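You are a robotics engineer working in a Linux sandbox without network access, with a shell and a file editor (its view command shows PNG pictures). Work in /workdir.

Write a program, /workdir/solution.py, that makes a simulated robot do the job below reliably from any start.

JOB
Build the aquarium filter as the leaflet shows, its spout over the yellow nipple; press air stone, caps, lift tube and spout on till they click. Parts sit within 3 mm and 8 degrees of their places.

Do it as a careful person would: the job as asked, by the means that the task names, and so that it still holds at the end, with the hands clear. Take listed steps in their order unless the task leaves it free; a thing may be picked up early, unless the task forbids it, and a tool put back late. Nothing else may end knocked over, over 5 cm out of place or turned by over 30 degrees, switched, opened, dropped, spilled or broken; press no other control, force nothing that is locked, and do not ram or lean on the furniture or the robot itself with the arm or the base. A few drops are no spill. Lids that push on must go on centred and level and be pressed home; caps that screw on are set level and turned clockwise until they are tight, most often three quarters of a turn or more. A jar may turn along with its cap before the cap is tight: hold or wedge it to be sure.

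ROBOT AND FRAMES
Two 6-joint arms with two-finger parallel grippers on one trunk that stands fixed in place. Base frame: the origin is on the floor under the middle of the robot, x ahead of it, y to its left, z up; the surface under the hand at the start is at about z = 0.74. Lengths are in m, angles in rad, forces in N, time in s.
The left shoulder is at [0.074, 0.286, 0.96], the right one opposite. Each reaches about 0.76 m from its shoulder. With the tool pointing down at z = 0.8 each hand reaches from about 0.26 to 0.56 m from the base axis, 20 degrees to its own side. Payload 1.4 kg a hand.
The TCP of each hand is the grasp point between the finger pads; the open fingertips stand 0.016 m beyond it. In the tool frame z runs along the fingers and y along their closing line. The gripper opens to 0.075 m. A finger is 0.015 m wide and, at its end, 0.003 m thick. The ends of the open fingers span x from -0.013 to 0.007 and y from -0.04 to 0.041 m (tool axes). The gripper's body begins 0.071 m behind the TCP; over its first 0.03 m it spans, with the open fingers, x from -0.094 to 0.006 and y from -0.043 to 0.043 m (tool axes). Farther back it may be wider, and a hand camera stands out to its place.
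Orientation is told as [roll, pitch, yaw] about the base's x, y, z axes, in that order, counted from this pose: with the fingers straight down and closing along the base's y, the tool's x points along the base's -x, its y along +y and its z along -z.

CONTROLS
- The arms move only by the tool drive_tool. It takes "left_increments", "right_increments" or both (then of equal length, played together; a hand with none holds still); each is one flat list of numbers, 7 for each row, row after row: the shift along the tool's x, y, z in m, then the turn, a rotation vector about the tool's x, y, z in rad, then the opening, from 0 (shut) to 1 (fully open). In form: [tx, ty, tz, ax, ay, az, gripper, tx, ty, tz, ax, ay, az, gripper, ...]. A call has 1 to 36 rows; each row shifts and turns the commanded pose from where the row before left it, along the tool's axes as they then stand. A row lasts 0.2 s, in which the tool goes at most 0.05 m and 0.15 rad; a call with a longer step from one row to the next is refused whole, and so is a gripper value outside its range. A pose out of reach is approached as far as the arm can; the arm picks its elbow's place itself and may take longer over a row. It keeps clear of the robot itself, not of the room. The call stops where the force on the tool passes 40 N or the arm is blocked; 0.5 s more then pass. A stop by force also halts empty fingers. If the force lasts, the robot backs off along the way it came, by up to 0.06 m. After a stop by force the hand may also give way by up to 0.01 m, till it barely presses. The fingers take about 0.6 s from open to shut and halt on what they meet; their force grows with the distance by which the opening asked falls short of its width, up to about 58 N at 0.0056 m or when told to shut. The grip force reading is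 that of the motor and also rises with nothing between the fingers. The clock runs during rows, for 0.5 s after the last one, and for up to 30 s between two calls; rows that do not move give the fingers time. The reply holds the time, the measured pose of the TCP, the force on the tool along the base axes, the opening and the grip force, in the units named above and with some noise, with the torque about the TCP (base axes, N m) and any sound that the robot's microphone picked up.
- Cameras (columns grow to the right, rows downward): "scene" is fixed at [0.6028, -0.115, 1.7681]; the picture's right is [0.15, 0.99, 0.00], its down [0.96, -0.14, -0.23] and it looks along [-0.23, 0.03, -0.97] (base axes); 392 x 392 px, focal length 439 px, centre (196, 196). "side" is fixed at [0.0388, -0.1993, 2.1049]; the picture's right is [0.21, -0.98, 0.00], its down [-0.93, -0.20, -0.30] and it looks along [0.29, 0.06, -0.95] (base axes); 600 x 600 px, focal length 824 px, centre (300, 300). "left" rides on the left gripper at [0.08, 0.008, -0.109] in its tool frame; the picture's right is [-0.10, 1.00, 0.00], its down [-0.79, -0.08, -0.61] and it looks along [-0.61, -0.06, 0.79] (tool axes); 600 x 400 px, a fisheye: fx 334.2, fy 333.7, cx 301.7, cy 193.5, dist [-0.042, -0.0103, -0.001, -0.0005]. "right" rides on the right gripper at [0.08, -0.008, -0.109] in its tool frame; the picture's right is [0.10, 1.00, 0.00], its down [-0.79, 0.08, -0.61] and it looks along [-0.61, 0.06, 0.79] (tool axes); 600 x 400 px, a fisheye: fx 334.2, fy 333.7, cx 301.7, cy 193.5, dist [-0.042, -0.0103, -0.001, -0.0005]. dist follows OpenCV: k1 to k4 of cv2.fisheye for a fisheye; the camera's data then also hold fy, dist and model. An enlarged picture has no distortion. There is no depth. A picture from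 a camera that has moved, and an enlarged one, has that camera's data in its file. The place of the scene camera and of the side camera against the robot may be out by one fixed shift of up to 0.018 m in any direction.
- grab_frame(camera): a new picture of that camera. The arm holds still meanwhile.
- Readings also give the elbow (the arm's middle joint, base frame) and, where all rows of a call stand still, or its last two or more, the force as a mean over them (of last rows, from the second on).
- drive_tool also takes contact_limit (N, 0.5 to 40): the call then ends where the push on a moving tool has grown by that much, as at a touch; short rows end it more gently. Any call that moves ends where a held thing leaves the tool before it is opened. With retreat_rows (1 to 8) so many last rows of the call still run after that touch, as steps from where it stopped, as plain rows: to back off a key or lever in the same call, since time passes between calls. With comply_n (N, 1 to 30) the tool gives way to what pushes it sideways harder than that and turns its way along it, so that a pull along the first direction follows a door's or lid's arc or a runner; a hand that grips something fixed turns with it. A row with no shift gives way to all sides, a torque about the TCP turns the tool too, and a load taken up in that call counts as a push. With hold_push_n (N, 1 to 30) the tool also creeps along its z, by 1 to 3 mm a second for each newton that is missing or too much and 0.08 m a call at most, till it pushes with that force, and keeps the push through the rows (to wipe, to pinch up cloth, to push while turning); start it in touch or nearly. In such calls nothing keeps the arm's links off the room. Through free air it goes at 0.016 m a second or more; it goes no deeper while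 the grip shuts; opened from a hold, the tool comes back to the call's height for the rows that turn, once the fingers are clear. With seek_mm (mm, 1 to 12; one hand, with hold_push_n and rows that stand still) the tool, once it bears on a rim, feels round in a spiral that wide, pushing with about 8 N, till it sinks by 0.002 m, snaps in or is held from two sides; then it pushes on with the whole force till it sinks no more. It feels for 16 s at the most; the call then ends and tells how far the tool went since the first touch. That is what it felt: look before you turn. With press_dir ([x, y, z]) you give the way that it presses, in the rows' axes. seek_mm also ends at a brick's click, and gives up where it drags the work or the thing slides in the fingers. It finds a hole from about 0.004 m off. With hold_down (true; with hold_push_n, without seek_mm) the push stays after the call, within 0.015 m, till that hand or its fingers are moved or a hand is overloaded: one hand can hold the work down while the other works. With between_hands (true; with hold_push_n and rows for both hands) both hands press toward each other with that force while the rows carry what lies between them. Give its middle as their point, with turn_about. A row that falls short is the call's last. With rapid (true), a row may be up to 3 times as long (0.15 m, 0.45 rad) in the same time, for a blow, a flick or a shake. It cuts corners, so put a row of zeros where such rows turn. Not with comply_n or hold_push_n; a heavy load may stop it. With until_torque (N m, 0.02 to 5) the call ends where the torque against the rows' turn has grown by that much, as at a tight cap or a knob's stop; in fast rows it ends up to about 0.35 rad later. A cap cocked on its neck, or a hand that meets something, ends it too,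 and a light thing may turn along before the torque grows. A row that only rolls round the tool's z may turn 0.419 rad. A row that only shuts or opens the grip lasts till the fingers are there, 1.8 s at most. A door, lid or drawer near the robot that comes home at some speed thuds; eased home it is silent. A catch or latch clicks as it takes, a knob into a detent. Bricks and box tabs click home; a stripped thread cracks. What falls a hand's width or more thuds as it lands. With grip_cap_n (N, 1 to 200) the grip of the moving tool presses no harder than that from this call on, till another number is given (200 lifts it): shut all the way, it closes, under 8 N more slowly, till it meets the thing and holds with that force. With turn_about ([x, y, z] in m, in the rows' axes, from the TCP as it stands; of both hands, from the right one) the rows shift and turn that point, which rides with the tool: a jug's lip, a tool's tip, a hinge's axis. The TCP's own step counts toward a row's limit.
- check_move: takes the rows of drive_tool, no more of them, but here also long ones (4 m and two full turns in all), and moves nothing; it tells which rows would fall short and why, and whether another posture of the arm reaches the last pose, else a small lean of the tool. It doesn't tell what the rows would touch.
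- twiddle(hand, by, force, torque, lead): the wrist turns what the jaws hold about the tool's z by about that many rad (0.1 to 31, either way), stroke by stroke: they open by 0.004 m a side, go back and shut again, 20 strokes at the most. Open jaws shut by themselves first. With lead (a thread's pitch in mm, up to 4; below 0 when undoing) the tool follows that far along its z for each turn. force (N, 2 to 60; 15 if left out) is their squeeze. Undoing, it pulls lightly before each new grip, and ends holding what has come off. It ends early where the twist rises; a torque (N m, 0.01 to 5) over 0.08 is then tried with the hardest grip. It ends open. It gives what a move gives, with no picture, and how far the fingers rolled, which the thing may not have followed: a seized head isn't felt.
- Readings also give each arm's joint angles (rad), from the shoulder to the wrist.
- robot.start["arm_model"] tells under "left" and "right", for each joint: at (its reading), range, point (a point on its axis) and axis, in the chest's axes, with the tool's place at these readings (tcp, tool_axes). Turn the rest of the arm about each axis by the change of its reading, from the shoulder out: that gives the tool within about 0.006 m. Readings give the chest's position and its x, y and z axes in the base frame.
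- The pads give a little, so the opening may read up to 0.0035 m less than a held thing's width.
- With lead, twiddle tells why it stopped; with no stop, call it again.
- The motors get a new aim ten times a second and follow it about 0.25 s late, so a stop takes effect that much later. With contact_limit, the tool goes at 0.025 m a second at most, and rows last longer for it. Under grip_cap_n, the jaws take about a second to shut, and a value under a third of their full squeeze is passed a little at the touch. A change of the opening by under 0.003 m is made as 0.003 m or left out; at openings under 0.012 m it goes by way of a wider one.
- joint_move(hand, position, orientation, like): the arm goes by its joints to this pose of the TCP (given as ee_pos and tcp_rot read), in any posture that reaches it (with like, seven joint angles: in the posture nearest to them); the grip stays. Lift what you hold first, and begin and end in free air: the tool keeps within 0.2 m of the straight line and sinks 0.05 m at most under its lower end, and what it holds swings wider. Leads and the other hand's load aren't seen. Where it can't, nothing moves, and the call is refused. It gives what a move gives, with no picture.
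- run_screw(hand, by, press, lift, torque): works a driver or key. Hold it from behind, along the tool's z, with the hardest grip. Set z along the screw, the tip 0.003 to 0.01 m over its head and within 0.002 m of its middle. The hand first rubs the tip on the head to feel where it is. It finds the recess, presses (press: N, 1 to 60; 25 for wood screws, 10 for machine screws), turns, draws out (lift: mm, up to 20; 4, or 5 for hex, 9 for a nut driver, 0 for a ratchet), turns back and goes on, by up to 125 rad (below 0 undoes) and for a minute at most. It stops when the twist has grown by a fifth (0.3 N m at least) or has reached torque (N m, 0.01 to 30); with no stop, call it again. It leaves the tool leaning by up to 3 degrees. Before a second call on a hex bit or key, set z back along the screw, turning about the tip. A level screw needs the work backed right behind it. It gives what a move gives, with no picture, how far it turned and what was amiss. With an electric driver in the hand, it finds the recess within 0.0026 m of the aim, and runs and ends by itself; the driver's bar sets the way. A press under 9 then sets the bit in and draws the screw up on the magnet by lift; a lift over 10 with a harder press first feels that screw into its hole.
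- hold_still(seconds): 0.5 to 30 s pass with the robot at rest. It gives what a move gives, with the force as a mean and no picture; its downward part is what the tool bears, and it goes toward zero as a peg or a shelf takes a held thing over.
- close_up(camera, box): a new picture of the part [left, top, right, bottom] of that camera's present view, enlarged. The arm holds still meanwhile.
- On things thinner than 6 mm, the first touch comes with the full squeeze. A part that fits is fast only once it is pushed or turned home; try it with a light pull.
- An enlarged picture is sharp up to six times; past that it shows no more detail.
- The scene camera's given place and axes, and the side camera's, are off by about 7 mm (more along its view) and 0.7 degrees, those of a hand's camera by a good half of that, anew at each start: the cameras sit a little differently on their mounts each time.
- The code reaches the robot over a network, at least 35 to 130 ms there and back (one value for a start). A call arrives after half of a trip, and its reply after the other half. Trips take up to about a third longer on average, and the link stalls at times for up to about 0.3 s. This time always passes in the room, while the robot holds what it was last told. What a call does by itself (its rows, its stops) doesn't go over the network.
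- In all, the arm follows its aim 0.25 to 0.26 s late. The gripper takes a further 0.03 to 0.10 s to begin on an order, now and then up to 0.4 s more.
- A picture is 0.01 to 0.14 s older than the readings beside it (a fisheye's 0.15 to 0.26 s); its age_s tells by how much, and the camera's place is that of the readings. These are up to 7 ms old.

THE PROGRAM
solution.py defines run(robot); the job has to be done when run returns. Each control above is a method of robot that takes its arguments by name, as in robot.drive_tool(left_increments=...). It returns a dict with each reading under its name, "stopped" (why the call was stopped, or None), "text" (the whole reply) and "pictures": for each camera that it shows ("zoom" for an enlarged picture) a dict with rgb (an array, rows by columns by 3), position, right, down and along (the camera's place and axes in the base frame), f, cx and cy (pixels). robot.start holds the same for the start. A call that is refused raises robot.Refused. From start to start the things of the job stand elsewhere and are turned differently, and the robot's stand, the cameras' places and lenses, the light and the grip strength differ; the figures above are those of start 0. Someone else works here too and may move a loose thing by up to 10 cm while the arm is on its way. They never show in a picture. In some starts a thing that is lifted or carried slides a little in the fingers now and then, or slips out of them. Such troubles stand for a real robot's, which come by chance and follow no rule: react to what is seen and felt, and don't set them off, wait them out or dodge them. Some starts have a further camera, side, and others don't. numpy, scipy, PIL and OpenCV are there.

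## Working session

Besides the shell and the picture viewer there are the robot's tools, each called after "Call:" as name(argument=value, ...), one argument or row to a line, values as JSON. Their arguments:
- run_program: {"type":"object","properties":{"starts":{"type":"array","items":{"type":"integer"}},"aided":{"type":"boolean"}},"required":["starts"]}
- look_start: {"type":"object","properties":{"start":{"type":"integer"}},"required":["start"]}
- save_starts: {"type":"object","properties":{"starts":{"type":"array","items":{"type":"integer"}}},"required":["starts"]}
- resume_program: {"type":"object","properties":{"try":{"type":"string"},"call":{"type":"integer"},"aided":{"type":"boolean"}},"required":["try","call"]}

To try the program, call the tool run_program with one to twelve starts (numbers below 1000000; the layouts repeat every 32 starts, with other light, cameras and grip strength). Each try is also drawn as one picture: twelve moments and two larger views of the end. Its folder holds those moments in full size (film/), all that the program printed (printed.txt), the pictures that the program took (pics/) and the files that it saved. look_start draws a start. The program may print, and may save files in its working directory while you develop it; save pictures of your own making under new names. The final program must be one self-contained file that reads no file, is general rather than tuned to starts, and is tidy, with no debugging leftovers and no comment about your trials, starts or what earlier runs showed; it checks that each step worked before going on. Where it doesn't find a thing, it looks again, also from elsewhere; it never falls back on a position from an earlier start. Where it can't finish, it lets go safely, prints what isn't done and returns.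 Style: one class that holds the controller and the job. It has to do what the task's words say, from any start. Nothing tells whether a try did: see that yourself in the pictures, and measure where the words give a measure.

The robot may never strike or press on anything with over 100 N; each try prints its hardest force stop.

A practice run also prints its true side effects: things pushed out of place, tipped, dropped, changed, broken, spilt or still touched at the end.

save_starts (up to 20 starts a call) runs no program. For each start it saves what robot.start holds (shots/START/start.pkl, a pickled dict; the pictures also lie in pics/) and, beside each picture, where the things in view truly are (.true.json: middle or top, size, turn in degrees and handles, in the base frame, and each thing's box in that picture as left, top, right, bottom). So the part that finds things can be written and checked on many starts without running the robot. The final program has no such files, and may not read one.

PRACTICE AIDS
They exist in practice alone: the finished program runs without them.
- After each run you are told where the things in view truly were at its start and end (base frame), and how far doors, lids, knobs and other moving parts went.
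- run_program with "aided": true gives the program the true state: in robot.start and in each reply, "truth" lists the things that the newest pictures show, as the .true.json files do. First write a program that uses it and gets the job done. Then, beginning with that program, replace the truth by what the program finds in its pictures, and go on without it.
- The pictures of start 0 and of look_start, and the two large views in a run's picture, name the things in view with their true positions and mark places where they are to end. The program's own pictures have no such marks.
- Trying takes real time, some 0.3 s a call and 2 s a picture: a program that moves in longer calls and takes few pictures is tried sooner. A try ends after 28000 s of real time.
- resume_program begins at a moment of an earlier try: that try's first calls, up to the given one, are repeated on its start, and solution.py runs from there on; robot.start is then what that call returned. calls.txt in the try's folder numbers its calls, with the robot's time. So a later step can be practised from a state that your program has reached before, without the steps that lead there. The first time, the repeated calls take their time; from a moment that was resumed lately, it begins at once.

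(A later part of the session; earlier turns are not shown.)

```bash
cd /workdir; cat src/35_job.py src/40_vision.py
```

```text
# ---------------------------------------------------------------- the leaflet's steps

def step_of(sides, seat, entry, holds, squeeze, clicks=False):
    """In mm: the height of the part's foot when seated and when it first meets what it goes
    on, and the (height, width) pairs at which it can be held.

    A part may slide the last of its way down a post by itself. A sponge has to do so from the
    post's tip on, as the grip narrows its hole.
    """
    falls = [0] if clicks else range(0, 60, 4) if squeeze else [entry - seat - 4.5]
    return Record(sides=sides, seat=seat * MM, entry=entry * MM, depth=(entry - seat) * MM,
                  holds=np.array(holds) * MM, falls=np.array(falls) * MM, squeeze=squeeze,
                  clicks=clicks)


MIDDLE, POSTS = (0,), (1, -1)
STEPS = {
    'air stone': step_of(MIDDLE, 35, 42.4, [(20, 14), (14, 14)], 30, clicks=True),
    'cup': step_of(POSTS, 22, 139, [(26, 56)], 20),
    'ring': step_of(POSTS, 26, 139, [(17, 46)], 20),
    'lid': step_of(POSTS, 52, 139, [(10, 56)], 20),
    'black sponge': step_of(POSTS, 66, 139, [(23, 56)], None),
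    'blue sponge': step_of(POSTS, 101, 139, [(15, 56)], None),
    'cap': step_of(POSTS, 127.6, 139, [(8.5, 26.4)], 30, clicks=True),
    'lift tube': step_of(MIDDLE, 22.5, 63.5, [(128, 25), (100, 25), (65, 25), (30, 25)], 40,
                         clicks=True),
    'spout': step_of(MIDDLE, 154, 167.5, [(26, 32.4)], 40, clicks=True),
}
SKIN = {kind: surface(shape, 6 * MM) for kind, shape in SHAPES.items()}
HEIGHT = {kind: skin[:, 2].max() for kind, skin in SKIN.items()}

# The leaflet's stand from the middle of its foot, and the darkest figures on its slanting page:
# how far up and to the left each is, and half its height and width.
STAND = np.array([(x, y, z) for x, z in ((0, 0), (0.154, 0.267), (0.165, 0.267), (0.165, 0))
                  for y in (-0.21, 0.21)])
PAGE = np.array([(0.5, 0, 0.866), (0, 1, 0)])
FIGURES = MM * np.array([(206, 152, 12, 34), (230, -31, 10, 10), (222, -71, 10, 10),
                         (155, 70, 9, 10), (147, 31, 9, 10), (178, -190, 8, 8), (40, 151, 22, 24),
                         (56, 50, 12, 10), (47, -51, 26, 30), (50, -151, 18, 44)])
SPINS = np.array([frame(rz(angle)) for angle in np.radians(np.arange(0, 360, 15))])
COLLAR_AT_OTHER_END = frame(rx(np.pi), 2 * middle_of(SHAPES['air stone'][-1]))
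LEANING = 0.7
HOVER = 0.045
SQUASH = 4 * MM
FULL_PRESS = 34
ATTEMPTS = 12
SEATED_SPREAD = (MM, MM, 2.5 * MM, 0.02, 0.02, 0.05)
GAPES = (18 * MM, 10 * MM)
GRIP_TILTS = np.radians([*range(0, 360, 6), -51, -52.5, -55.5, -57])
GRIP_DEPTHS = {0: 0.0, 6: 0.15, 10: 0.4, 12.5: 0.7, 14.5: 1.1, 16.5: 2.0}


def pinches_of(kind):
    """Where the pads can take a part: a frame whose y is their closing line, a width and a cost."""
    pinches = [(shift(0, 0, height), width, 0.3 * i)
               for i, (height, width) in enumerate(STEPS[kind].holds)]
    square = (np.pi / 2, -np.pi / 2)
    if kind == 'spout':
        middle, width, _ = pinches[0]
        pinches += [(middle @ frame(rz(angle)), width, 0) for angle in (0.5, -0.5, np.pi)]
        for angle in square:
            pinches += [(middle @ frame(rz(angle), (-9.8 * MM, 0, 0)), 52 * MM, 0.3),
                        (middle @ frame(rx(angle), (-27 * MM, 0, 0)), 20.8 * MM, 1.2),
                        (frame(rz(angle), (0, 0, 6 * MM)), width, 1)]
    if kind in ('air stone', 'spout'):
        pinches += [(frame(rx(angle), HEIGHT[kind] / 2 * UP), HEIGHT[kind], 1) for angle in square]
    return pinches


def grips_of(kind):
    """The ways to hold a part: the tool's poses in the part's frame, the width and a cost.

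    A round part may be spun about its axis in any of them; the spout's nozzle fixes the spin.
    """
    grips, spins = [], SPINS[:1] if kind == 'spout' else SPINS
    for pinch, width, cost in pinches_of(kind):
        corners = np.vstack(gripper_corners(min(width + GAPES[0], WIDEST)))
        corners = corners[ConvexHull(corners).vertices]
        for tilt, depth in itertools.product(GRIP_TILTS, GRIP_DEPTHS):
            pose = pinch @ frame(ry(tilt) @ FINGERS_DOWN) @ shift(0, 0, -depth * MM)
            own = moved(inverse(pose), SKIN[kind])
            if finger_distance(width, own).min() > -MM and body_distance(own).min() > 5 * MM:
                grips.append(Record(poses=spins @ pose, width=width, corners=corners,
                                    cost=cost + GRIP_DEPTHS[depth]))
    return grips


def squashed(points, way, opening):
    """Where a sponge's points are while it is held in some way, with the fingers so far open."""
    across, give = way.hold[:3, 1], 1 - (opening + 0.8 * MM) / way.grip.width
    return points + give * (0.3 * points * (1, 1, 0) - 1.3 * np.outer(points @ across, across))


def hand_room(hand, q, tool, opening, world):
    """The least distance of a hand and its forearm from the obstacles, up to 3 cm."""
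    commanded = forward(hand, q)
    to_trunk = (moved(commanded, OPEN_HAND)[:, ::2] - TRUNK_EDGE).max(1).min()
    local = (tool[:3, :3].T @ (world.points - tool[:3, 3]).T).T
    x, y, z = abs(local - (0.005, 0, -0.092)).T - world.pads
    near = (x < 0.13) & (y < 0.09) & (z < 0.14)
    gaps = np.minimum(finger_distance(opening, local[near]), body_distance(local[near]))
    room = (gaps - world.pads[near]).min(initial=min(to_trunk, 0.03))
    for *ends, radius in bones(hand, q)[1:] if room > 0 else ():
        a, b = moved(tool @ inverse(commanded), np.array(ends))
        tall = world.points[:, 2] + world.pads > min(a[2], b[2]) - 0.08
        gaps = segment_distance(a, b, world.points[tall]) - world.pads[tall] - radius
        room = gaps.min(initial=room)
    return room


def part_room(kind, pose, world):
    """The least distance of the cylinder round a part from the obstacles."""
    local = moved(inverse(pose), world.points)
    aside = norm(local[:, :2], axis=1) - norm(SKIN[kind][:, :2], axis=1).max()
    beyond = abs(local[:, 2] - HEIGHT[kind] / 2) - HEIGHT[kind] / 2
    return (np.maximum(aside, beyond) - world.pads).min()


def free_height(tool, corners):
    """How far the lowest of a tool's corners is above the table; for one pose or for many."""
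    return (tool[..., 2, :3] @ corners.T).min(-1) + tool[..., 2, 3] - TABLE


def strain(q):
    """How awkward a posture is; infinite where the arm cannot take it."""
    room = joint_room(q)
    cost = 0.06 / np.maximum(room, 0.01) + 0.15 * q[..., 4] ** 2 + 0.08 * q[..., 5] ** 2
    return np.where(room > 0.03, cost + 4 * np.maximum(1.1 - q[..., 2], 0) ** 2, np.inf)


def press_limit(hand, q, point):
    """The hardest downward push at a point for which the command can still lead the joints."""
    lead = -point_jacobian(hand, q, point)[2] / STIFFNESS
    room = np.where(lead > 0, JOINT_HIGH - q, q - JOINT_LOW)
    return min(FULL_PRESS, 0.6 / norm(lead @ chain(hand, q)[1]), *(room / (abs(lead) + 1e-6)))


def move_floors(sites):
    """Each hand and grip with the least that it can cost at the sites, the cheapest first."""
    own = np.array([grip.cost for grip in GRIPS[sites[0].kind]])
    return sorted((floor, hand, index) for hand in SIDE
                  for index, floor in enumerate(own + sum(site.least[hand] for site in sites)))


def rests_of(kind):
    """The ways in which a part can rest: pose, turns worth telling apart, and likelihood."""
    turns = {'base': 48, 'spout': 24}.get(kind, 1)
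    slim = kind in ('air stone', 'lift tube', 'spout')
    ways = [(np.eye(3), turns, 0.9 if slim else 1)]
    if kind in ('air stone', 'cup', 'lid', 'cap', 'spout'):
        ways.append((ry(np.pi), turns, 0.9))
    if kind in ('cup', 'ring', 'lid', 'black sponge', 'blue sponge'):
        ways.append((ry(0.45), 12, LEANING))
    if kind == 'spout':
        ways += [(ry(np.pi / 2) @ rz(side * (np.pi / 2 + 0.175)), 24, 1) for side in (1, -1)]
    elif kind == 'lift tube':
        ways.append((ry(np.pi / 2 + 0.032), 90, 1))
    elif kind != 'base':
        ways.append((ry(np.pi / 2), 16, 1 if slim else 0.85))
    return [(frame(turn, (TABLE - (SKIN[kind] @ turn[2]).min()) * UP
                   - (1, 1, 0) * turn[:, 2] * HEIGHT[kind] / 2), *rest) for turn, *rest in ways]


def resting_spread(pose, doubt, turn):
    """How far a part that stands, leans or lies on its side may be off its pose."""
    tilt = 0.002 if abs(pose[2, 2]) > 0.98 else 0.08 if abs(pose[2, 2]) > 0.3 else 0.03
    return doubt, doubt, 0.2 * MM + 0.02 * tilt, tilt, tilt, turn


def spun_like(kind, pose, other):
    """A part's pose, spun about its axis to be most like another, if the part is round."""
    turn = pose[:3, :3].T @ other[:3, :3]
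    angle = np.arctan2(turn[1, 0] - turn[0, 1], turn[0, 0] + turn[1, 1])
    return pose if kind == 'spout' else pose @ frame(rz(angle))


def rest_poses(kind, place):
    """The poses in which a part may be put down at a place, to be taken anew."""
    return [frame(rz(angle), place * (1, 1, 0)) @ rest for rest, count, _ in RESTS[kind]
            if abs(rest[2, 2]) < 0.5 or rest[2, 2] == 1 and kind not in ('air stone', 'lift tube')
            for angle in np.arange(min(count, 8)) * np.pi / 4]


GRIPS = {kind: grips_of(kind) for kind in STEPS}
RESTS = {kind: rests_of(kind) for kind in SHAPES}


# Where a hand looks from: x, y (to its own side), height, heading, forward tilt and side lean.
SURVEY = [(0.28, 0.24, 0.28, -0.2, -0.1, 0.0), (0.46, 0.30, 0.25, -0.4, 0.5, 0.3),
          (0.48, 0.32, 0.20, -1.7, 0.1, 0.4), (0.40, 0.18, 0.24, -1.3, 0.4, -0.1),
          (0.38, 0.08, 0.23, 0.7, 0.1, -0.2), (0.30, 0.04, 0.24, -0.4, 0.3, 0.0),
          (0.28, 0.20, 0.14, -0.3, 0.6, -0.2)]


# ---------------------------------------------------------------- pictures

# Each colour's range of log(green / red), log(blue / green) and brightness, with the table as
# white, and how softly each of the three ends.
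PALETTE = np.float32([
    [(0.28, -0.62, -9.0), (9.0, -0.09, 9.0), (0.14, 0.07, 1.0)],
    [(0.30, 0.35, -9.0), (9.0, 9.0, 9.0), (0.15, 0.10, 1.0)],
    [(-0.14, -0.20, -9.0), (0.38, 0.24, 0.45), (0.10, 0.08, 0.25)],
    [(-0.35, -9.0, 0.25), (-0.05, -0.70, 9.0), (0.06, 0.30, 0.10)],
    [(-0.12, -0.28, 0.30), (0.00, -0.025, 9.0), (0.04, 0.03, 0.20)],
    [(0.15, 0.10, 0.30), (1.10, 0.36, 9.0), (0.12, 0.08, 0.15)],
    [(-0.08, -0.07, 0.40), (0.10, 0.07, 9.0), (0.06, 0.05, 0.20)],
    [(0.09, -0.20, 0.42), (0.40, -0.015, 9.0), (0.06, 0.04, 0.20)],
    [(-0.05, -0.08, -9.0), (0.50, 0.22, 0.60), (0.08, 0.06, 0.25)]])
GOOD_MATCH, FAIR_MATCH, POOR_MATCH, NO_MATCH = 0.47, 0.36, 0.27, 0.15
GOOD_RATING = 0.22
CELL = 3 * MM
GROUND = np.stack(np.broadcast_arrays(np.arange(0.15, 0.9, CELL)[:, None],
                                      np.arange(-0.62, 0.62, CELL), TABLE), -1)


def make_view(picture):
    u, _, v = np.linalg.svd(np.column_stack([picture['right'], picture['down'], picture['along']]))
    return Record(rgb=np.float32(picture['rgb']), pose=frame(u @ v, picture['position']),
                  focal=np.array([picture['f'], picture.get('fy', picture['f'])], float),
                  centre=np.array([picture['cx'], picture['cy']]) - 0.5, lens=picture.get('dist'),
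                  fits={})


def bent(lens, angle):
    s = angle * angle
    return angle * (1 + s * (lens[0] + s * (lens[1] + s * (lens[2] + s * lens[3]))))


def project(view, points):
    """Pixels of points that are given in the camera's frame."""
    if view.lens is None:
        return points[..., :2] / np.maximum(points[..., 2:], MM) * view.focal + view.centre
    radius = norm(points[..., :2], axis=-1, keepdims=True) + 1e-12
    angle = np.minimum(np.arctan2(radius, points[..., 2:]), 1.5)
    return points[..., :2] * bent(view.lens, angle) / radius * view.focal + view.centre


def pixels_of(view, points):
    return project(view, moved(inverse(view.pose), points))


def ground_point(view, pixels, height):
    """Where the rays of pixels come down to a height over the table."""
    flat = (pixels - view.centre) / view.focal
    radius = norm(flat, axis=-1, keepdims=True) + 1e-12
    angles = np.linspace(0, 1.5, 200)
    angle = (np.arctan(radius) if view.lens is None
             else np.interp(radius, bent(view.lens, angles), angles))
    ray = np.concatenate([flat / radius * np.sin(angle), np.cos(angle)], -1) @ view.pose[:3, :3].T
    drop = np.minimum(ray[..., 2:], -0.01)
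    return view.pose[:3, 3] + ray * (TABLE + height - view.pose[2, 3]) / drop


def in_picture(view, pixels, margin=4):
    size = np.array(view.rgb.shape[1::-1])
    return ((pixels > margin) & (pixels < size - 1 - margin)).all(-1)


def sample(image, pixels):
    return cv2.remap(image, np.float32(pixels), None, cv2.INTER_LINEAR,
                     borderMode=cv2.BORDER_REPLICATE)


def edge_lines(view, seen, edges):
    """Pixels and outward normals of edge points, for their part's pose in the camera's frame."""
    points = moved(seen, edges['at'])
    pixels = project(view, points)
    along, out = (project(view, points + 1e-4 * edges[field] @ seen[:3, :3].T) - pixels
                  for field in ('along', 'out'))
    normals = along[:, ::-1] * (1, -1) / (norm(along, axis=1)[:, None] + 1e-12)
    return pixels, normals * np.where((normals * out).sum(1) < 0, -1, 1)[:, None]


def cross_sections(image, pixels, normals, reach):
    """The colours along each normal, from -reach to reach pixels."""
    lines = pixels[:, None] + np.arange(-reach, reach + 1.0)[:, None] * normals[:, None]
    aside = (normals[:, ::-1] * (1.2, -1.2))[:, None]
    return (sample(image, lines - aside) + sample(image, lines) + sample(image, lines + aside)) / 3


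def table_colour(view):
    """The commonest pale colour where the table should be."""
    pixels = pixels_of(view, GROUND[40:160:2, 90:-90:2])
    colours = sample(view.rgb, pixels)[in_picture(view, pixels)] + 1
    pale = colours[colours.min(1) > 0.68 * colours.max(1)]
    pale = pale[pale.mean(1) > 0.65 * np.percentile(pale.mean(1), 90)]
    return np.median(pale, 0) - 1


def colour_traits(rgb):
    soft = cv2.GaussianBlur(rgb, (0, 0), 0.9)
    red, green, blue = cv2.split(soft + 0.1)
    return cv2.merge([np.log(green / red), np.log(blue / green), soft.max(2)])


def likeness(traits, colours):
    """How well traits suit colours, from 0 to 1."""
    low, high, soft = np.moveaxis(PALETTE[colours], -2, 0)
    inside = np.minimum(traits - low, high - traits) / soft
    least = np.minimum(np.minimum(inside[..., 0], inside[..., 1]), inside[..., 2])
    return np.clip(least + 0.5, 0, 1)


def outline_scores(view, poses, edges, gap, most=90):
    """How well the picture shows the outline at each of the poses, to within the gap."""
    edges = edges[edges['outline']]
    edges = edges[::len(edges) // most + 1]
    seen = np.float32(inverse(view.pose) @ poses)
    inner, outer = (project(view, np.float32(edges['at'] + side * gap * edges['out'])
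                            @ seen[:, :3, :3].transpose(0, 2, 1) + seen[:, None, :3, 3])
                    for side in (-1, 1))
    contrast = np.minimum(norm(sample(view.rgb, inner) - sample(view.rgb, outer), axis=2) / 0.3, 1)
    within, beyond = (likeness(sample(view.traits, pixels), edges['colour'])
                      for pixels in (inner, outer))
    return ((0.1 + 0.9 * within) * contrast * (1 - 0.6 * beyond)).mean(1)


def nearest_edges(view, edges, pixels, normals, width):
    """For each edge point: how far off the picture's edge is, how clear, and its colour's fit."""
    reach = int(2 * width + 3)
    colours = cross_sections(view.rgb, pixels, normals, reach)
    change = norm(gaussian_filter1d(colours, 0.9, axis=1, order=1, mode='nearest'), axis=2)
    before, here, after = change[:, :-2], change[:, 1:-1], change[:, 2:]
    peak = (here > before) & (here >= after)
    offset = np.arange(1 - reach, reach) + np.where(
        peak, (before - after) / (2 * (before - 2 * here + after) - 1e-9), 0)
    grain = 0.012 + 0.02 * colours[:, 1:-1].mean(2)
    clear = peak * (here ** 2 / (here ** 2 + grain ** 2)) ** 2 * np.exp(-(offset / width) ** 2 / 2)
    inner = pixels[:, None] + (offset[..., None] - 2.2) * normals[:, None]
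    suits = likeness(sample(view.traits, inner), edges['colour'][:, None])
    best = np.arange(len(edges)), (clear * (0.25 + suits)).argmax(1)
    return offset[best], clear[best], suits[best]


def fit_edges(view, pose, edges, hold, doubt):
    """Moves a part's pose, on a tether, till its edges lie on the picture's.

    The fit tells what the edges alone say: gain @ twist = want, for a twist of the pose 'seen'.
    """
    start = seen = inverse(view.pose) @ pose
    scale = view.focal[0] / norm(moved(seen, edges['at'].mean(0)))
    fine = max(1.0, 0.25 * MM * scale)
    for width in [*np.geomspace(max(doubt * scale, 1.5 * fine), fine, 7), fine, fine]:
        pixels, normals = edge_lines(view, seen, edges)
        offset, clear, suits = nearest_edges(view, edges, pixels, normals, width)
        nearby = project(view, moved(seen, edges['at'] + 1e-5 * np.eye(3)[:, None]))
        pull = ((nearby - pixels) * normals).sum(2).T / 1e-5
        slope = np.column_stack([pull, np.cross(edges['at'], pull), edges['outline']])
        weight = clear * (0.3 + 0.7 * suits) * np.where(edges['outline'], 1, 0.4) / width ** 2
        normal, right = slope.T @ (weight[:, None] * slope), slope.T @ (weight * offset)
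        halo = normal[:6, 6] / (normal[6, 6] + 0.3 ** -2)
        normal, right = normal[:6, :6] - np.outer(halo, normal[6, :6]), right[:6] - halo * right[6]
        step = np.linalg.solve(normal + hold, right - hold @ untwist(inverse(start) @ seen))
        seen = seen @ twist(step)
    floor = np.linalg.inv(tether(np.eye(4), [0.1 * MM + 0.1 / scale] * 3 + [0.002] * 3,
                                 edges['at'].mean(0)))
    soften = np.linalg.inv(np.eye(6) + normal @ floor)
    gain = np.linalg.cholesky(soften @ normal + 1e-3 * np.eye(6)).T
    want = np.linalg.solve(gain.T, soften @ (right - normal @ step))
    rating, match = fit_marks(view, edges, pixels, 3 * fine * normals, clear, suits)
    return Record(pose=view.pose @ seen, seen=seen, gain=gain, want=want, rating=rating,
                  match=match)


def fit_marks(view, edges, pixels, outward, clear, suits):
    """How plainly a fitted part stands out from its background, and how well it matches.

    The match makes little of an outline that is lost against a background of its own colour.
    """
    flanks, outline = sample(view.traits, [pixels - outward, pixels + outward]), edges['outline']
    within, beyond = likeness(flanks, edges['colour'])
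    rating = ((clear * (0.1 + 0.9 * suits) * (1 - 0.6 * beyond))[outline].mean()
              * (0.85 + 0.3 * (clear[~outline] - 0.4).sum() / outline.sum()))
    matches = clear * np.where(outline, 0.3 + 0.7 * suits, np.maximum(suits, beyond))
    weights = np.where(outline, 1 - 0.7 * within * beyond * (1 - clear), clear)
    return rating, np.average(matches, weights=weights)


def colour_spots(views, kind):
    """Places over the table that have a part's colour in about its size, the plainest first."""
    body = SHAPES[kind][-1]
    ground = GROUND + moved(RESTS[kind][-1][0], middle_of(body))[2] * UP - TABLE * UP
    own, pale, count = 0, 0, 0.01
    for view in views:
        pixels = pixels_of(view, ground)
        inside, traits = in_picture(view, pixels), sample(view.traits, pixels)
        own += inside * sample(view.bare, pixels) * likeness(traits, body.colour)
        pale += inside * likeness(traits, WHITE)
        count += inside
    size = body.profile[:, 0].max() / CELL
    near, far = (cv2.GaussianBlur(own / count, (0, 0), scale * size) for scale in (0.7, 1.6))
    spots = (near - far) * (cv2.blur(pale / count, (45, 45)) > 0.1)
    peaks = (spots > 0.05) & (spots == cv2.dilate(spots, np.ones((9, 9))))
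    return ground[peaks][np.argsort(-spots[peaks])]


def edges_of(view, kind, pose, pixels=4):
    eye = moved(inverse(pose), view.pose[:3, 3])
    return shape_edges(SHAPES[kind], eye, pixels * norm(eye) / view.focal[0])


def best_of(view, kind, grids, gap):
    """From grids of equally turned poses, the best pose of each of the three best grids."""
    trials = []
    for poses in grids:
        scores = outline_scores(view, poses, edges_of(view, kind, poses[len(poses) // 2]), gap, 60)
        trials.append(Record(cost=-scores.max(), pose=poses[scores.argmax()]))
    return [trial.pose for trial in sorted(trials, key=COST)[:3] if trial.cost < -0.1]


def likely_poses(view, kind, spot):
    """For each way to rest, the poses near a spot that suit the view best, and its likelihood."""
    found, body = [], SHAPES[kind][-1]
    step = min(body.profile[:, 0].max() / 4, 3 * MM)
    for rest, turns, likelihood in RESTS[kind]:
        grids = []
        for angle in np.arange(turns) * 2 * np.pi / turns:
            pose = frame(rz(angle)) @ rest
            pose[:2, 3] += (spot - moved(pose, middle_of(body)))[:2]
            grids.append(nudged(pose, rz(angle).T[:2], (20 if kind == 'lift tube' else 5, 5), step))
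        found += [(pose, likelihood) for pose in best_of(view, kind, grids, 0.9 * step)]
    return found


def page_scores(view, poses, gap):
    """How well the picture shows the leaflet's figures at each of the poses, to within the gap."""
    seen, ways = np.float32(inverse(view.pose) @ poses), np.vstack([np.eye(2), -np.eye(2)])
    inner, outer = (
        project(view, np.float32(np.vstack(FIGURES[:, :2] + (FIGURES[:, 2:] + side * gap)
                                           * ways[:, None]) @ PAGE)
                @ seen[:, :3, :3].transpose(0, 2, 1) + seen[:, None, :3, 3]) for side in (-1, 1))
    ink, paper = (sample(view.rgb, pixels)[..., 0] + 0.1 for pixels in (inner, outer))
    return (np.clip(np.log(paper / ink), -1, 1) * in_picture(view, inner)).sum(1)


def leaflet_near(views, guess):
    """The leaflet that the views show near a pose, as a convex body and as points on it."""
    pose = guess
    for step, counts, turns in ((6 * MM, (9, 15), 6), (2 * MM, (4, 4), 4)):
        poses = np.vstack([nudged(pose @ frame(rz(4 * step * turn)), np.eye(3)[:2], counts, step)
                           for turn in range(-turns, turns + 1)])
        pose = poses[sum(page_scores(view, poses, step + 2 * MM) for view in views).argmax()]
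    corners = moved(pose, STAND)
    face = np.linspace(np.linspace(*corners[:2], 30), np.linspace(*corners[2:4], 30), 40)
    return Record(guess=guess, planes=hull_planes(corners) - (0, 0, 0, 3 * MM),
                  points=np.vstack([*face, *np.linspace(corners[:2], corners[6:], 20)]))


def fits_of(views, things):
    return [view.fits[id(thing)] for view in views for thing in things if id(thing) in view.fits]


def support(view, *things):
    """How well a view shows things just where the estimate has them; NaN if they are hidden."""
    fits = fits_of([view], things)
    matches = [fit.match * (1 if fit.strain < 40 else 0.35) for fit in fits]
    shares = [fit.share for fit in fits]
    return np.average(matches, weights=shares) if sum(shares) > 0.25 else np.nan


def mean_rating(fits):
    return sum(fit.rating * fit.share for fit in fits) / (sum(fit.share for fit in fits) + 0.2)
```

```bash
cd /workdir; cat src/50_estimate.py src/55_look.py src/57_find.py
```

```text
class FilterBuilder:
    """The controller and the job."""

    def __init__(self, robot):
        self.robot = robot
        self.values, self.sightings = np.zeros(0), []
        self.prior = self.posterior = Record(values=self.values, weight=np.zeros((0, 0)))
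        self.errors = {
            camera: self.unknown(np.diag((ARM_SPREAD if camera in SIDE else CAMERA_SPREAD) ** -2))
            for camera in {*robot.start['pictures'], *SIDE}}
        self.fixed_cameras = sorted(set(self.errors) - set(SIDE))
        self.arms = {hand: Record(aim=read_joints(robot.start, hand), order=WIDEST, slack=None,
                                  heading=np.zeros(6), push=0.0,
                                  lag=np.array([FRICTION_LAG, -FRICTION_LAG])) for hand in SIDE}
        self.cameras, self.registered = {}, set()
        self.things, self.placed, self.mishaps = [], {}, []
        self.base, self.leaflet = Record(kind='base'), None
        self.clicks = self.thuds = 0
        self.note(robot.start)

    # ------------------------------------------------------------ the estimate

    def unknown(self, weight):
        """Adds unknowns that are expected to be zero with this weight; returns their index."""
        zeros = np.zeros(len(weight))
        self.values = np.append(self.values, zeros)
        self.prior, self.posterior = (
            Record(values=np.append(known.values, zeros), weight=block_diag(known.weight, weight),
                   factor=None) for known in (self.prior, self.posterior))
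        return np.arange(len(self.values) - len(weight), len(self.values))

    def arm_mount(self, hand):
        return shift(*ROOT[hand]) @ twist(self.values[self.errors[hand][:6]]) @ shift(*-ROOT[hand])

    def stance(self, hand):
        """What decides an arm's true pose just now."""
        arm = self.arms[hand]
        if arm.slack is None:
            arm.slack = self.unknown(np.eye(6) / (0.0012 + 0.01 * max(1 - arm.q[2], 0)) ** 2)
        causes = error_causes(hand, arm.q, arm.heading, arm.push)
        return Record(hand=hand, q=arm.q + causes @ USUAL_ERRORS, values=None,
                      causes=np.hstack([causes, np.eye(6)]),
                      index=np.append(self.errors[hand][:30], arm.slack))

    def true_tool(self, stance):
        """The tool's true pose in a stance, and how it moves with each unknown."""
        if stance.values is not self.values:
            q = stance.q + stance.causes @ self.values[stance.index[6:]]
            tool, axes, points = chain(stance.hand, q)
            mount = self.arm_mount(stance.hand)
            joints = adjoint(mount) @ np.hstack([np.cross(points, axes), axes]).T
            root = adjoint(shift(*ROOT[stance.hand])) @ twist_slope(self.values[stance.index[:6]])
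            stance.slope = np.hstack([root, joints @ stance.causes])
            stance.pose, stance.values = mount @ tool, self.values
        return stance.pose, stance.slope, stance.index

    def locate(self, link, carrier=None):
        """The pose of a camera or a part: in the room, on a hand in some stance, or on the base."""
        pose = link.pose @ twist(self.values[link.index])
        own = adjoint(link.pose) @ twist_slope(self.values[link.index])
        if carrier is None:
            return pose, own, link.index
        outer, slope, index = (self.true_tool if hasattr(carrier, 'hand') else self.locate)(carrier)
        return outer @ pose, np.hstack([slope, adjoint(outer) @ own]), np.append(index, link.index)

    def relation(self, camera, part):
        """A part's pose in a camera's frame, and its own twist for each unknown that bears on it."""
        camera, camera_slope, camera_index = self.locate(*camera)
        part, part_slope, part_index = self.locate(*part)
        slope = adjoint(inverse(part)) @ np.hstack([part_slope, -camera_slope])
        return inverse(camera) @ part, slope, np.append(part_index, camera_index)

    def misfit(self, sighting):
        seen, slope, index = self.relation(sighting.camera, sighting.part)
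        fit = sighting.fit
        return fit.want - fit.gain @ untwist(inverse(fit.seen) @ seen), fit.gain @ slope, index

    def uncertainty(self, view, thing):
        """The covariance of a thing's own twist, as seen from a view."""
        _, slope, index = self.relation((view.link, view.stance), self.anchor(thing))
        known = self.posterior
        known.factor = known.factor or cho_factor(known.weight, check_finite=False)
        slopes = np.zeros((len(self.values), 6))
        np.add.at(slopes, index, slope.T)
        return slopes.T @ cho_solve(known.factor, slopes, check_finite=False)

    def solve(self, tolerances=(1e4, 300, 40, 15)):
        """Brings all unknowns into line with all sightings, discounting those that disagree."""
        for tolerance in tolerances:
            normal = self.prior.weight.copy()
            right = normal @ (self.prior.values - self.values)
            for sighting in self.sightings:
                miss, slope, index = self.misfit(sighting)
                weight = 1 / (1 + miss @ miss / tolerance)
                np.add.at(normal, np.ix_(index, index), weight * slope.T @ slope)
                np.add.at(right, index, weight * slope.T @ miss)
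            factor = cho_factor(normal, check_finite=False)
            self.values = self.values + cho_solve(factor, right, check_finite=False)
            self.posterior = Record(values=self.values, weight=normal, factor=factor)

    def sum_up(self):
        """Folds the sightings so far into the prior, which keeps the solving quick."""
        self.prior, self.sightings = self.posterior, []

    def tool(self, hand):
        return self.true_tool(self.stance(hand))[0]

    def anchor(self, thing):
        if thing.hand:
            return thing.link, self.stance(thing.hand)
        return thing.link, self.base.link if thing.built else None

    def pose(self, thing):
        return self.locate(*self.anchor(thing))[0]

    def expect(self, thing, pose, spread, hand=None, built=False):
        """From now on the thing is near this pose; in a hand, the spread is in the tool's axes."""
        if hand or built:
            pose = inverse(self.tool(hand) if hand else self.pose(self.base)) @ pose
        weight = tether(pose, spread, np.zeros(3) if hand else None)
        thing.link = Record(pose=pose, index=self.unknown(weight))
        thing.hand, thing.built = hand, built

    def add_thing(self, kind, pose):
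        thing = self.base if kind == 'base' else Record(kind=kind)
        self.lay(thing, pose)
        self.things.append(thing)
        return thing

    def lay(self, thing, pose, doubt=0.02):
        self.expect(thing, pose, resting_spread(pose, doubt, 8 * doubt))

    def skin(self, thing):
        return moved(self.pose(thing), SKIN[thing.kind])

    def others(self, thing):
        return [other for other in self.things if other is not thing]

    def loose(self):
        return [thing for thing in self.others(self.base) if not thing.built]

    def assembly(self):
        return [thing for thing in self.things if thing.built or thing is self.base]

    def held(self, hand):
        return next((thing for thing in self.things if thing.hand == hand), None)

    # ------------------------------------------------------------ looking

    def picture(self, camera, points=None):
        """A new view; it is enlarged round the points, if any are given. None if it misses them."""
        if camera in SIDE:
            self.arms[camera].slack = None
        if points is None:
            return self.prepared(camera, self.robot.grab_frame(camera=camera)['pictures'][camera])
        whole = self.cameras[camera]
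        pose = self.locate(whole.link, self.stance(camera) if camera in SIDE else None)[0]
        pixels = project(whole, moved(inverse(pose), points))
        pixels = pixels[in_picture(whole, pixels, 0)]
        if len(pixels) < 0.3 * len(points):
            return None
        size = np.array(whole.rgb.shape[1::-1])
        span = int(max(1.1 * np.ptp(pixels, axis=0).max() + 16, size[0] / 6))
        if span > 0.9 * size[1]:
            return self.picture(camera)
        corner = np.clip((pixels.min(0) + pixels.max(0) - span) / 2, 0, size - span).astype(int)
        reply = self.robot.close_up(camera=camera, box=np.append(corner, corner + span).tolist())
        return self.prepared(camera, reply['pictures']['zoom'])

    def mosaic(self, camera):
        """A fixed camera's view of the table, pieced together from enlarged pictures."""
        whole = self.picture(camera)
        pixels = pixels_of(whole, GROUND[::8, ::8].reshape(-1, 3))
        pixels = pixels[in_picture(whole, pixels, 0)]
        zoom = np.clip(1350 * norm(whole.pose[:3, 3] - GROUND.mean((0, 1))) / whole.focal[0], 1, 4)
        size = np.array(whole.rgb.shape[1::-1])
        span = int(size.min() / zoom)
        low = np.minimum(pixels.min(0), size - span).astype(int)
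        high = np.maximum(pixels.max(0).astype(int), low + span)
        focal, centre = whole.focal[0] * zoom, (whole.centre + 0.5 - low) * zoom - 0.5
        rgb = np.zeros((*((high - low) * zoom).astype(int)[::-1], 3), np.float32)
        steps = [np.linspace(a, b - span, int(np.ceil((b - a - 6) / (span - 6)))).astype(int)
                 for a, b in zip(low, high)]
        for corner in itertools.product(*steps):
            box = np.append(corner, np.add(corner, span)).tolist()
            tile = make_view(self.robot.close_up(camera=camera, box=box)['pictures']['zoom'])
            scale = focal / tile.focal
            cv2.warpAffine(tile.rgb, np.column_stack([np.diag(scale), centre - scale * tile.centre]),
                           rgb.shape[1::-1], rgb, cv2.INTER_LINEAR, cv2.BORDER_TRANSPARENT)
        right, down, along, position = tile.pose[:3].T
        return self.prepared(camera, dict(rgb=rgb, right=right, down=down, along=along, f=focal,
                                          position=position, cx=centre[0] + 0.5, cy=centre[1] + 0.5))

    def prepared(self, camera, picture):
        """A picture as a view: tied into the estimate, and with the table's colour as white."""
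        view = make_view(picture)
        view.stance = self.stance(camera) if camera in SIDE else None
        first = self.cameras.setdefault(camera, view)
        if first is view:
            view.white = table_colour(view)
            view.mount = view.pose
            if camera in SIDE:
                view.mount = inverse(forward(camera, self.arms[camera].q)) @ view.pose
        view.link = Record(pose=first.mount, index=self.errors[camera][-6:])
        self.aim_view(view)
        view.screens = [planes @ view.pose for hand in SIDE
                        for planes in self.arm_hulls(hand, hand == camera)]
        view.rgb /= first.white
        view.traits = colour_traits(view.rgb)
        return view

    def aim_view(self, view):
        view.pose = self.locate(view.link, view.stance)[0]

    def arm_hulls(self, hand, own):
        """The convex bodies by which an arm hides things from its own camera or from another."""
        arm, tool = self.arms[hand], self.tool(hand)
        pieces = [moved(tool, corners) for corners in gripper_corners(arm.opening)]
        if own:
            return [hull_planes(corners) - (0, 0, 0, 1.5 * MM) for corners in pieces[:7]]
        cube = np.array(list(itertools.product((-1.2, 1.2), repeat=3)))
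        pieces += [np.vstack([a + radius * cube, b + radius * cube])
                   for a, b, radius in bones(hand, arm.q)]
        return [hull_planes(corners) - (0, 0, 0, 2 * MM) for corners in pieces]

    def in_sight(self, view, points, own=None):
        """Which points the view shows, past the robot, the leaflet and the other things."""
        local, eye = moved(inverse(view.pose), points), view.pose[:3, 3]
        seen = in_picture(view, project(view, local)) & (local[:, 2] > 0.45 * norm(local, axis=1))
        if not seen.any():
            return seen
        for planes in view.screens:
            seen &= ~hull_hides(planes, local, np.zeros(3))
        if self.leaflet:
            seen &= ~hull_hides(self.leaflet.planes, points, eye)
        for thing in self.others(own):
            seen[seen] = ~shape_hides(SHAPES[thing.kind], self.pose(thing), points[seen], eye)
        return seen

    def visible_edges(self, view, thing, pose):
        """A thing's edges that are in sight, and what share of its outline they make."""
        edges = edges_of(view, thing.kind, pose)
        if thing.hand and not STEPS[thing.kind].squeeze:
            edges['at'] = squashed(edges['at'], thing.way, self.arms[thing.hand].opening)
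        seen = self.in_sight(view, moved(pose, edges['at'] + 0.3 * MM * edges['out']), thing)
        shown = seen[edges['outline']]
        return edges[seen], shown.mean() if shown.sum() >= 10 else 0.0

    def all_edges(self, view, things):
        edges = np.zeros(0, EDGE_POINT)
        for thing in things:
            pose = self.pose(thing)
            edges = np.append(edges, moved_edges(pose, self.visible_edges(view, thing, pose)[0]))
        return edges

    def fit(self, view, thing, pose, covariance):
        """Fits a thing to the view near a pose; None if too little of it is in sight."""
        edges, share = self.visible_edges(view, thing, pose)
        if share < 0.3 and edges['outline'].sum() < 70:
            return None
        covariance = 4 * covariance + np.diag([0.5 * MM] * 3 + [0.004] * 3) ** 2
        across = (view.pose[:3, :2].T @ pose[:3, :3]
                  @ np.hstack([np.eye(3), -skew(edges['at'].mean(0))]))
        doubt = min(np.sqrt(np.trace(across @ covariance @ across.T)), 0.016)
        if doubt > 3.5 * MM:
            step = max(1.2 * MM, doubt / 8)
            poses = nudged(pose, view.pose[:3, :2].T, [round(doubt / step)] * 2, step)
            scores = outline_scores(view, poses, edges, step)
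            offset = (poses[scores.argmax()] - pose)[:3, 3] @ view.pose[:3, :2]
            pose = pose @ twist(covariance @ across.T
                                @ np.linalg.solve(across @ covariance @ across.T, offset))
        leash = tether(np.eye(4), [5 * MM] * 3 + [0.06] * 3, edges['at'].mean(0))
        leash[5, 5] += 1e8 * (thing.kind not in ('base', 'spout'))
        fit = fit_edges(view, pose, edges, np.linalg.inv(covariance) + leash, min(doubt, 1.5 * MM))
        fit.share = share
        return fit

    def observe(self, view, things):
        """Measures the things in a view and updates the estimate; the view keeps the fits."""
        self.sightings = [old for old in self.sightings if old.camera[0] is not view.link]
        view.fits, fresh = {}, []
        for thing in things:
            fit = self.fit(view, thing, self.pose(thing), self.uncertainty(view, thing))
            if fit:
                view.fits[id(thing)] = fit
                fresh.append(Record(camera=(view.link, view.stance), part=self.anchor(thing), fit=fit))
        self.sightings += [sighting for sighting in fresh if sighting.fit.match > GOOD_MATCH]
        self.solve()
        self.aim_view(view)
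        for sighting in fresh:
            sighting.fit.strain = norm(self.misfit(sighting)[0]) ** 2

    def register(self, view):
        """Ties in a view whose camera may still be some degrees and centimetres off."""
        if not self.things:
            self.discover([view])
        guess, turn, edges = view.pose, np.eye(4), self.all_edges(view, self.things)
        if edges['outline'].sum() < 30:
            return
        for reach, step, gap in ((0.16, 0.02, 6 * MM), (0.02, 0.007, 3 * MM)):
            pans = np.arange(-reach, reach + step / 2, step)
            turns = np.array([twist([0, 0, *pan]) for pan in itertools.product(
                (-step, 0, step), pans, pans, np.arange(-2, 3) * 2 * step)])
            scores = outline_scores(view, guess @ turns @ inverse(guess), edges, gap, 160)
            edges = moved_edges(guess @ turns[scores.argmax()] @ inverse(guess), edges)
            turn = turns[scores.argmax()] @ turn
        view.pose = guess @ inverse(turn)
        self.observe(view, self.things)
        self.observe(view, self.things)


    # ------------------------------------------------------------ finding the parts

    def missing(self):
        return [kind for kind in SHAPES if sum(thing.kind == kind for thing in self.things)
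                < (len(STEPS[kind].sides) if kind in STEPS else 1)]

    def vacant(self, kind, spot):
        radius = SHAPES[kind][-1].profile[:, 0].max()
        return all(norm(self.skin(thing) - spot, axis=1).min() > 0.8 * radius for thing in self.things)

    def bare_pixels(self, view):
        """Which pixels of a view show none of the known things."""
        bare = np.ones(view.rgb.shape[:2], np.float32)
        for thing in self.things:
            for body in SHAPES[thing.kind]:
                pixels = pixels_of(view, moved(self.pose(thing), surface([body], 0.01)))
                cv2.fillConvexPoly(bare, cv2.convexHull(np.int32(pixels.round())), 0)
        return bare

    def candidate(self, views, kind, pose):
        """Fits a part that seems to rest at a pose to the first view, and rates it in all."""
        fits = []
        for view in views:
            pose = fits[0].pose if fits else pose
            hold = tether(pose, resting_spread(pose, MM if fits else 2 * MM, 0.05),
                          moved(pose, middle_of(SHAPES[kind][-1])))
            fit = self.fit(view, Record(kind=kind, hand=None), pose, np.linalg.inv(hold))
            fits += [fit] if fit else []
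        return Record(kind=kind, pose=fits[0].pose if fits else pose, rating=mean_rating(fits))

    def candidates(self, views, kind, lead):
        """The poses at which a part of this kind may be, as its lead-th sharpest view has it."""
        spots, found = colour_spots(views, kind)[:60], []
        shown = np.transpose([self.in_sight(view, spots) for view in views])
        spots = [(spot, list(itertools.compress(views, seen))) for spot, seen in zip(spots, shown)
                 if seen.sum() > lead and self.vacant(kind, spot)]
        for spot, showing in spots[:7]:
            showing.sort(key=lambda view: norm(view.pose[:3, 3] - spot) / view.focal[0])
            for pose, likelihood in likely_poses(showing[lead], kind, spot):
                found.append(self.candidate(showing[lead:lead + 5], kind, pose))
                found[-1].rating *= likelihood
        return found

    def discover(self, views, lead=0):
        """Adds the missing parts that the views show, the plainest first."""
        count, kinds = len(self.things), self.missing()
        for view in views:
            view.bare = self.bare_pixels(view)
        found = [one for kind in (['base'] if 'base' in kinds else kinds)
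                 for one in self.candidates(views, kind, lead) if one.rating > GOOD_RATING]
        for one in sorted(found, key=lambda one: -one.rating):
            middle = moved(one.pose, middle_of(SHAPES[one.kind][-1]))
            if one.kind in self.missing() and self.vacant(one.kind, middle):
                self.add_thing(one.kind, one.pose)
                self.leaflet = self.leaflet or leaflet_near(views, one.pose @ shift(0.16, 0, 0))
        lead += count == len(self.things)
        if self.missing() and lead < min(len(views), 3):
            self.discover(views, lead)

    def account(self, views, all_round=False):
        """Drops the things that the views don't bear out, and adds those that they show."""
        self.review(views)
        if all_round and self.leaflet:
            self.leaflet = leaflet_near(views, self.leaflet.guess)
        for thing in self.loose():
            fits = fits_of(views, [thing])
            if (fits or all_round) and mean_rating(fits) < GOOD_RATING:
                self.forget(thing)
        if self.missing():
            self.discover(views)
            self.review(views)

    def find_filter(self, view):
        """Finds the base with all that is built on it, after it has been shifted."""
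        pose = self.pose(self.base)
        edges = moved_edges(inverse(pose), self.all_edges(view, self.assembly()))
        grids = np.array([nudged(pose @ frame(rz(angle)), np.eye(3)[:2], (30, 30), 4 * MM)
                          for angle in np.linspace(-1.4, 1.4, 29)])
        scores = np.array([outline_scores(view, poses, edges, 4 * MM) for poses in grids])
        self.lay(self.base, grids.reshape(-1, 4, 4)[scores.argmax()], 5 * MM)
        self.review([view, view])

    def review(self, views):
        for view in views:
            self.aim_view(view)
            self.observe(view, self.things)

    def forget(self, thing):
        self.things = self.others(thing)
        self.placed = {seat: other for seat, other in self.placed.items() if other is not thing}

    def take_stock(self, thorough):
        """Looks over the table with the fixed cameras and, if need be, with the hands' cameras."""
        for hand in SIDE:
            self.park(hand)
        views = [self.mosaic(camera) for camera in self.fixed_cameras]
        for view in views:
            if self.leaflet and view.link.index[0] in self.registered:
                self.review([view])
            else:
                self.register(view)
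                self.registered.add(view.link.index[0])
            if support(view, *self.assembly()) < POOR_MATCH:
                self.find_filter(view)
        if not thorough:
            self.account(views)
        if thorough or self.missing():
            self.account(views + self.survey('left') + self.survey('right'), all_round=True)
        self.sum_up()
```

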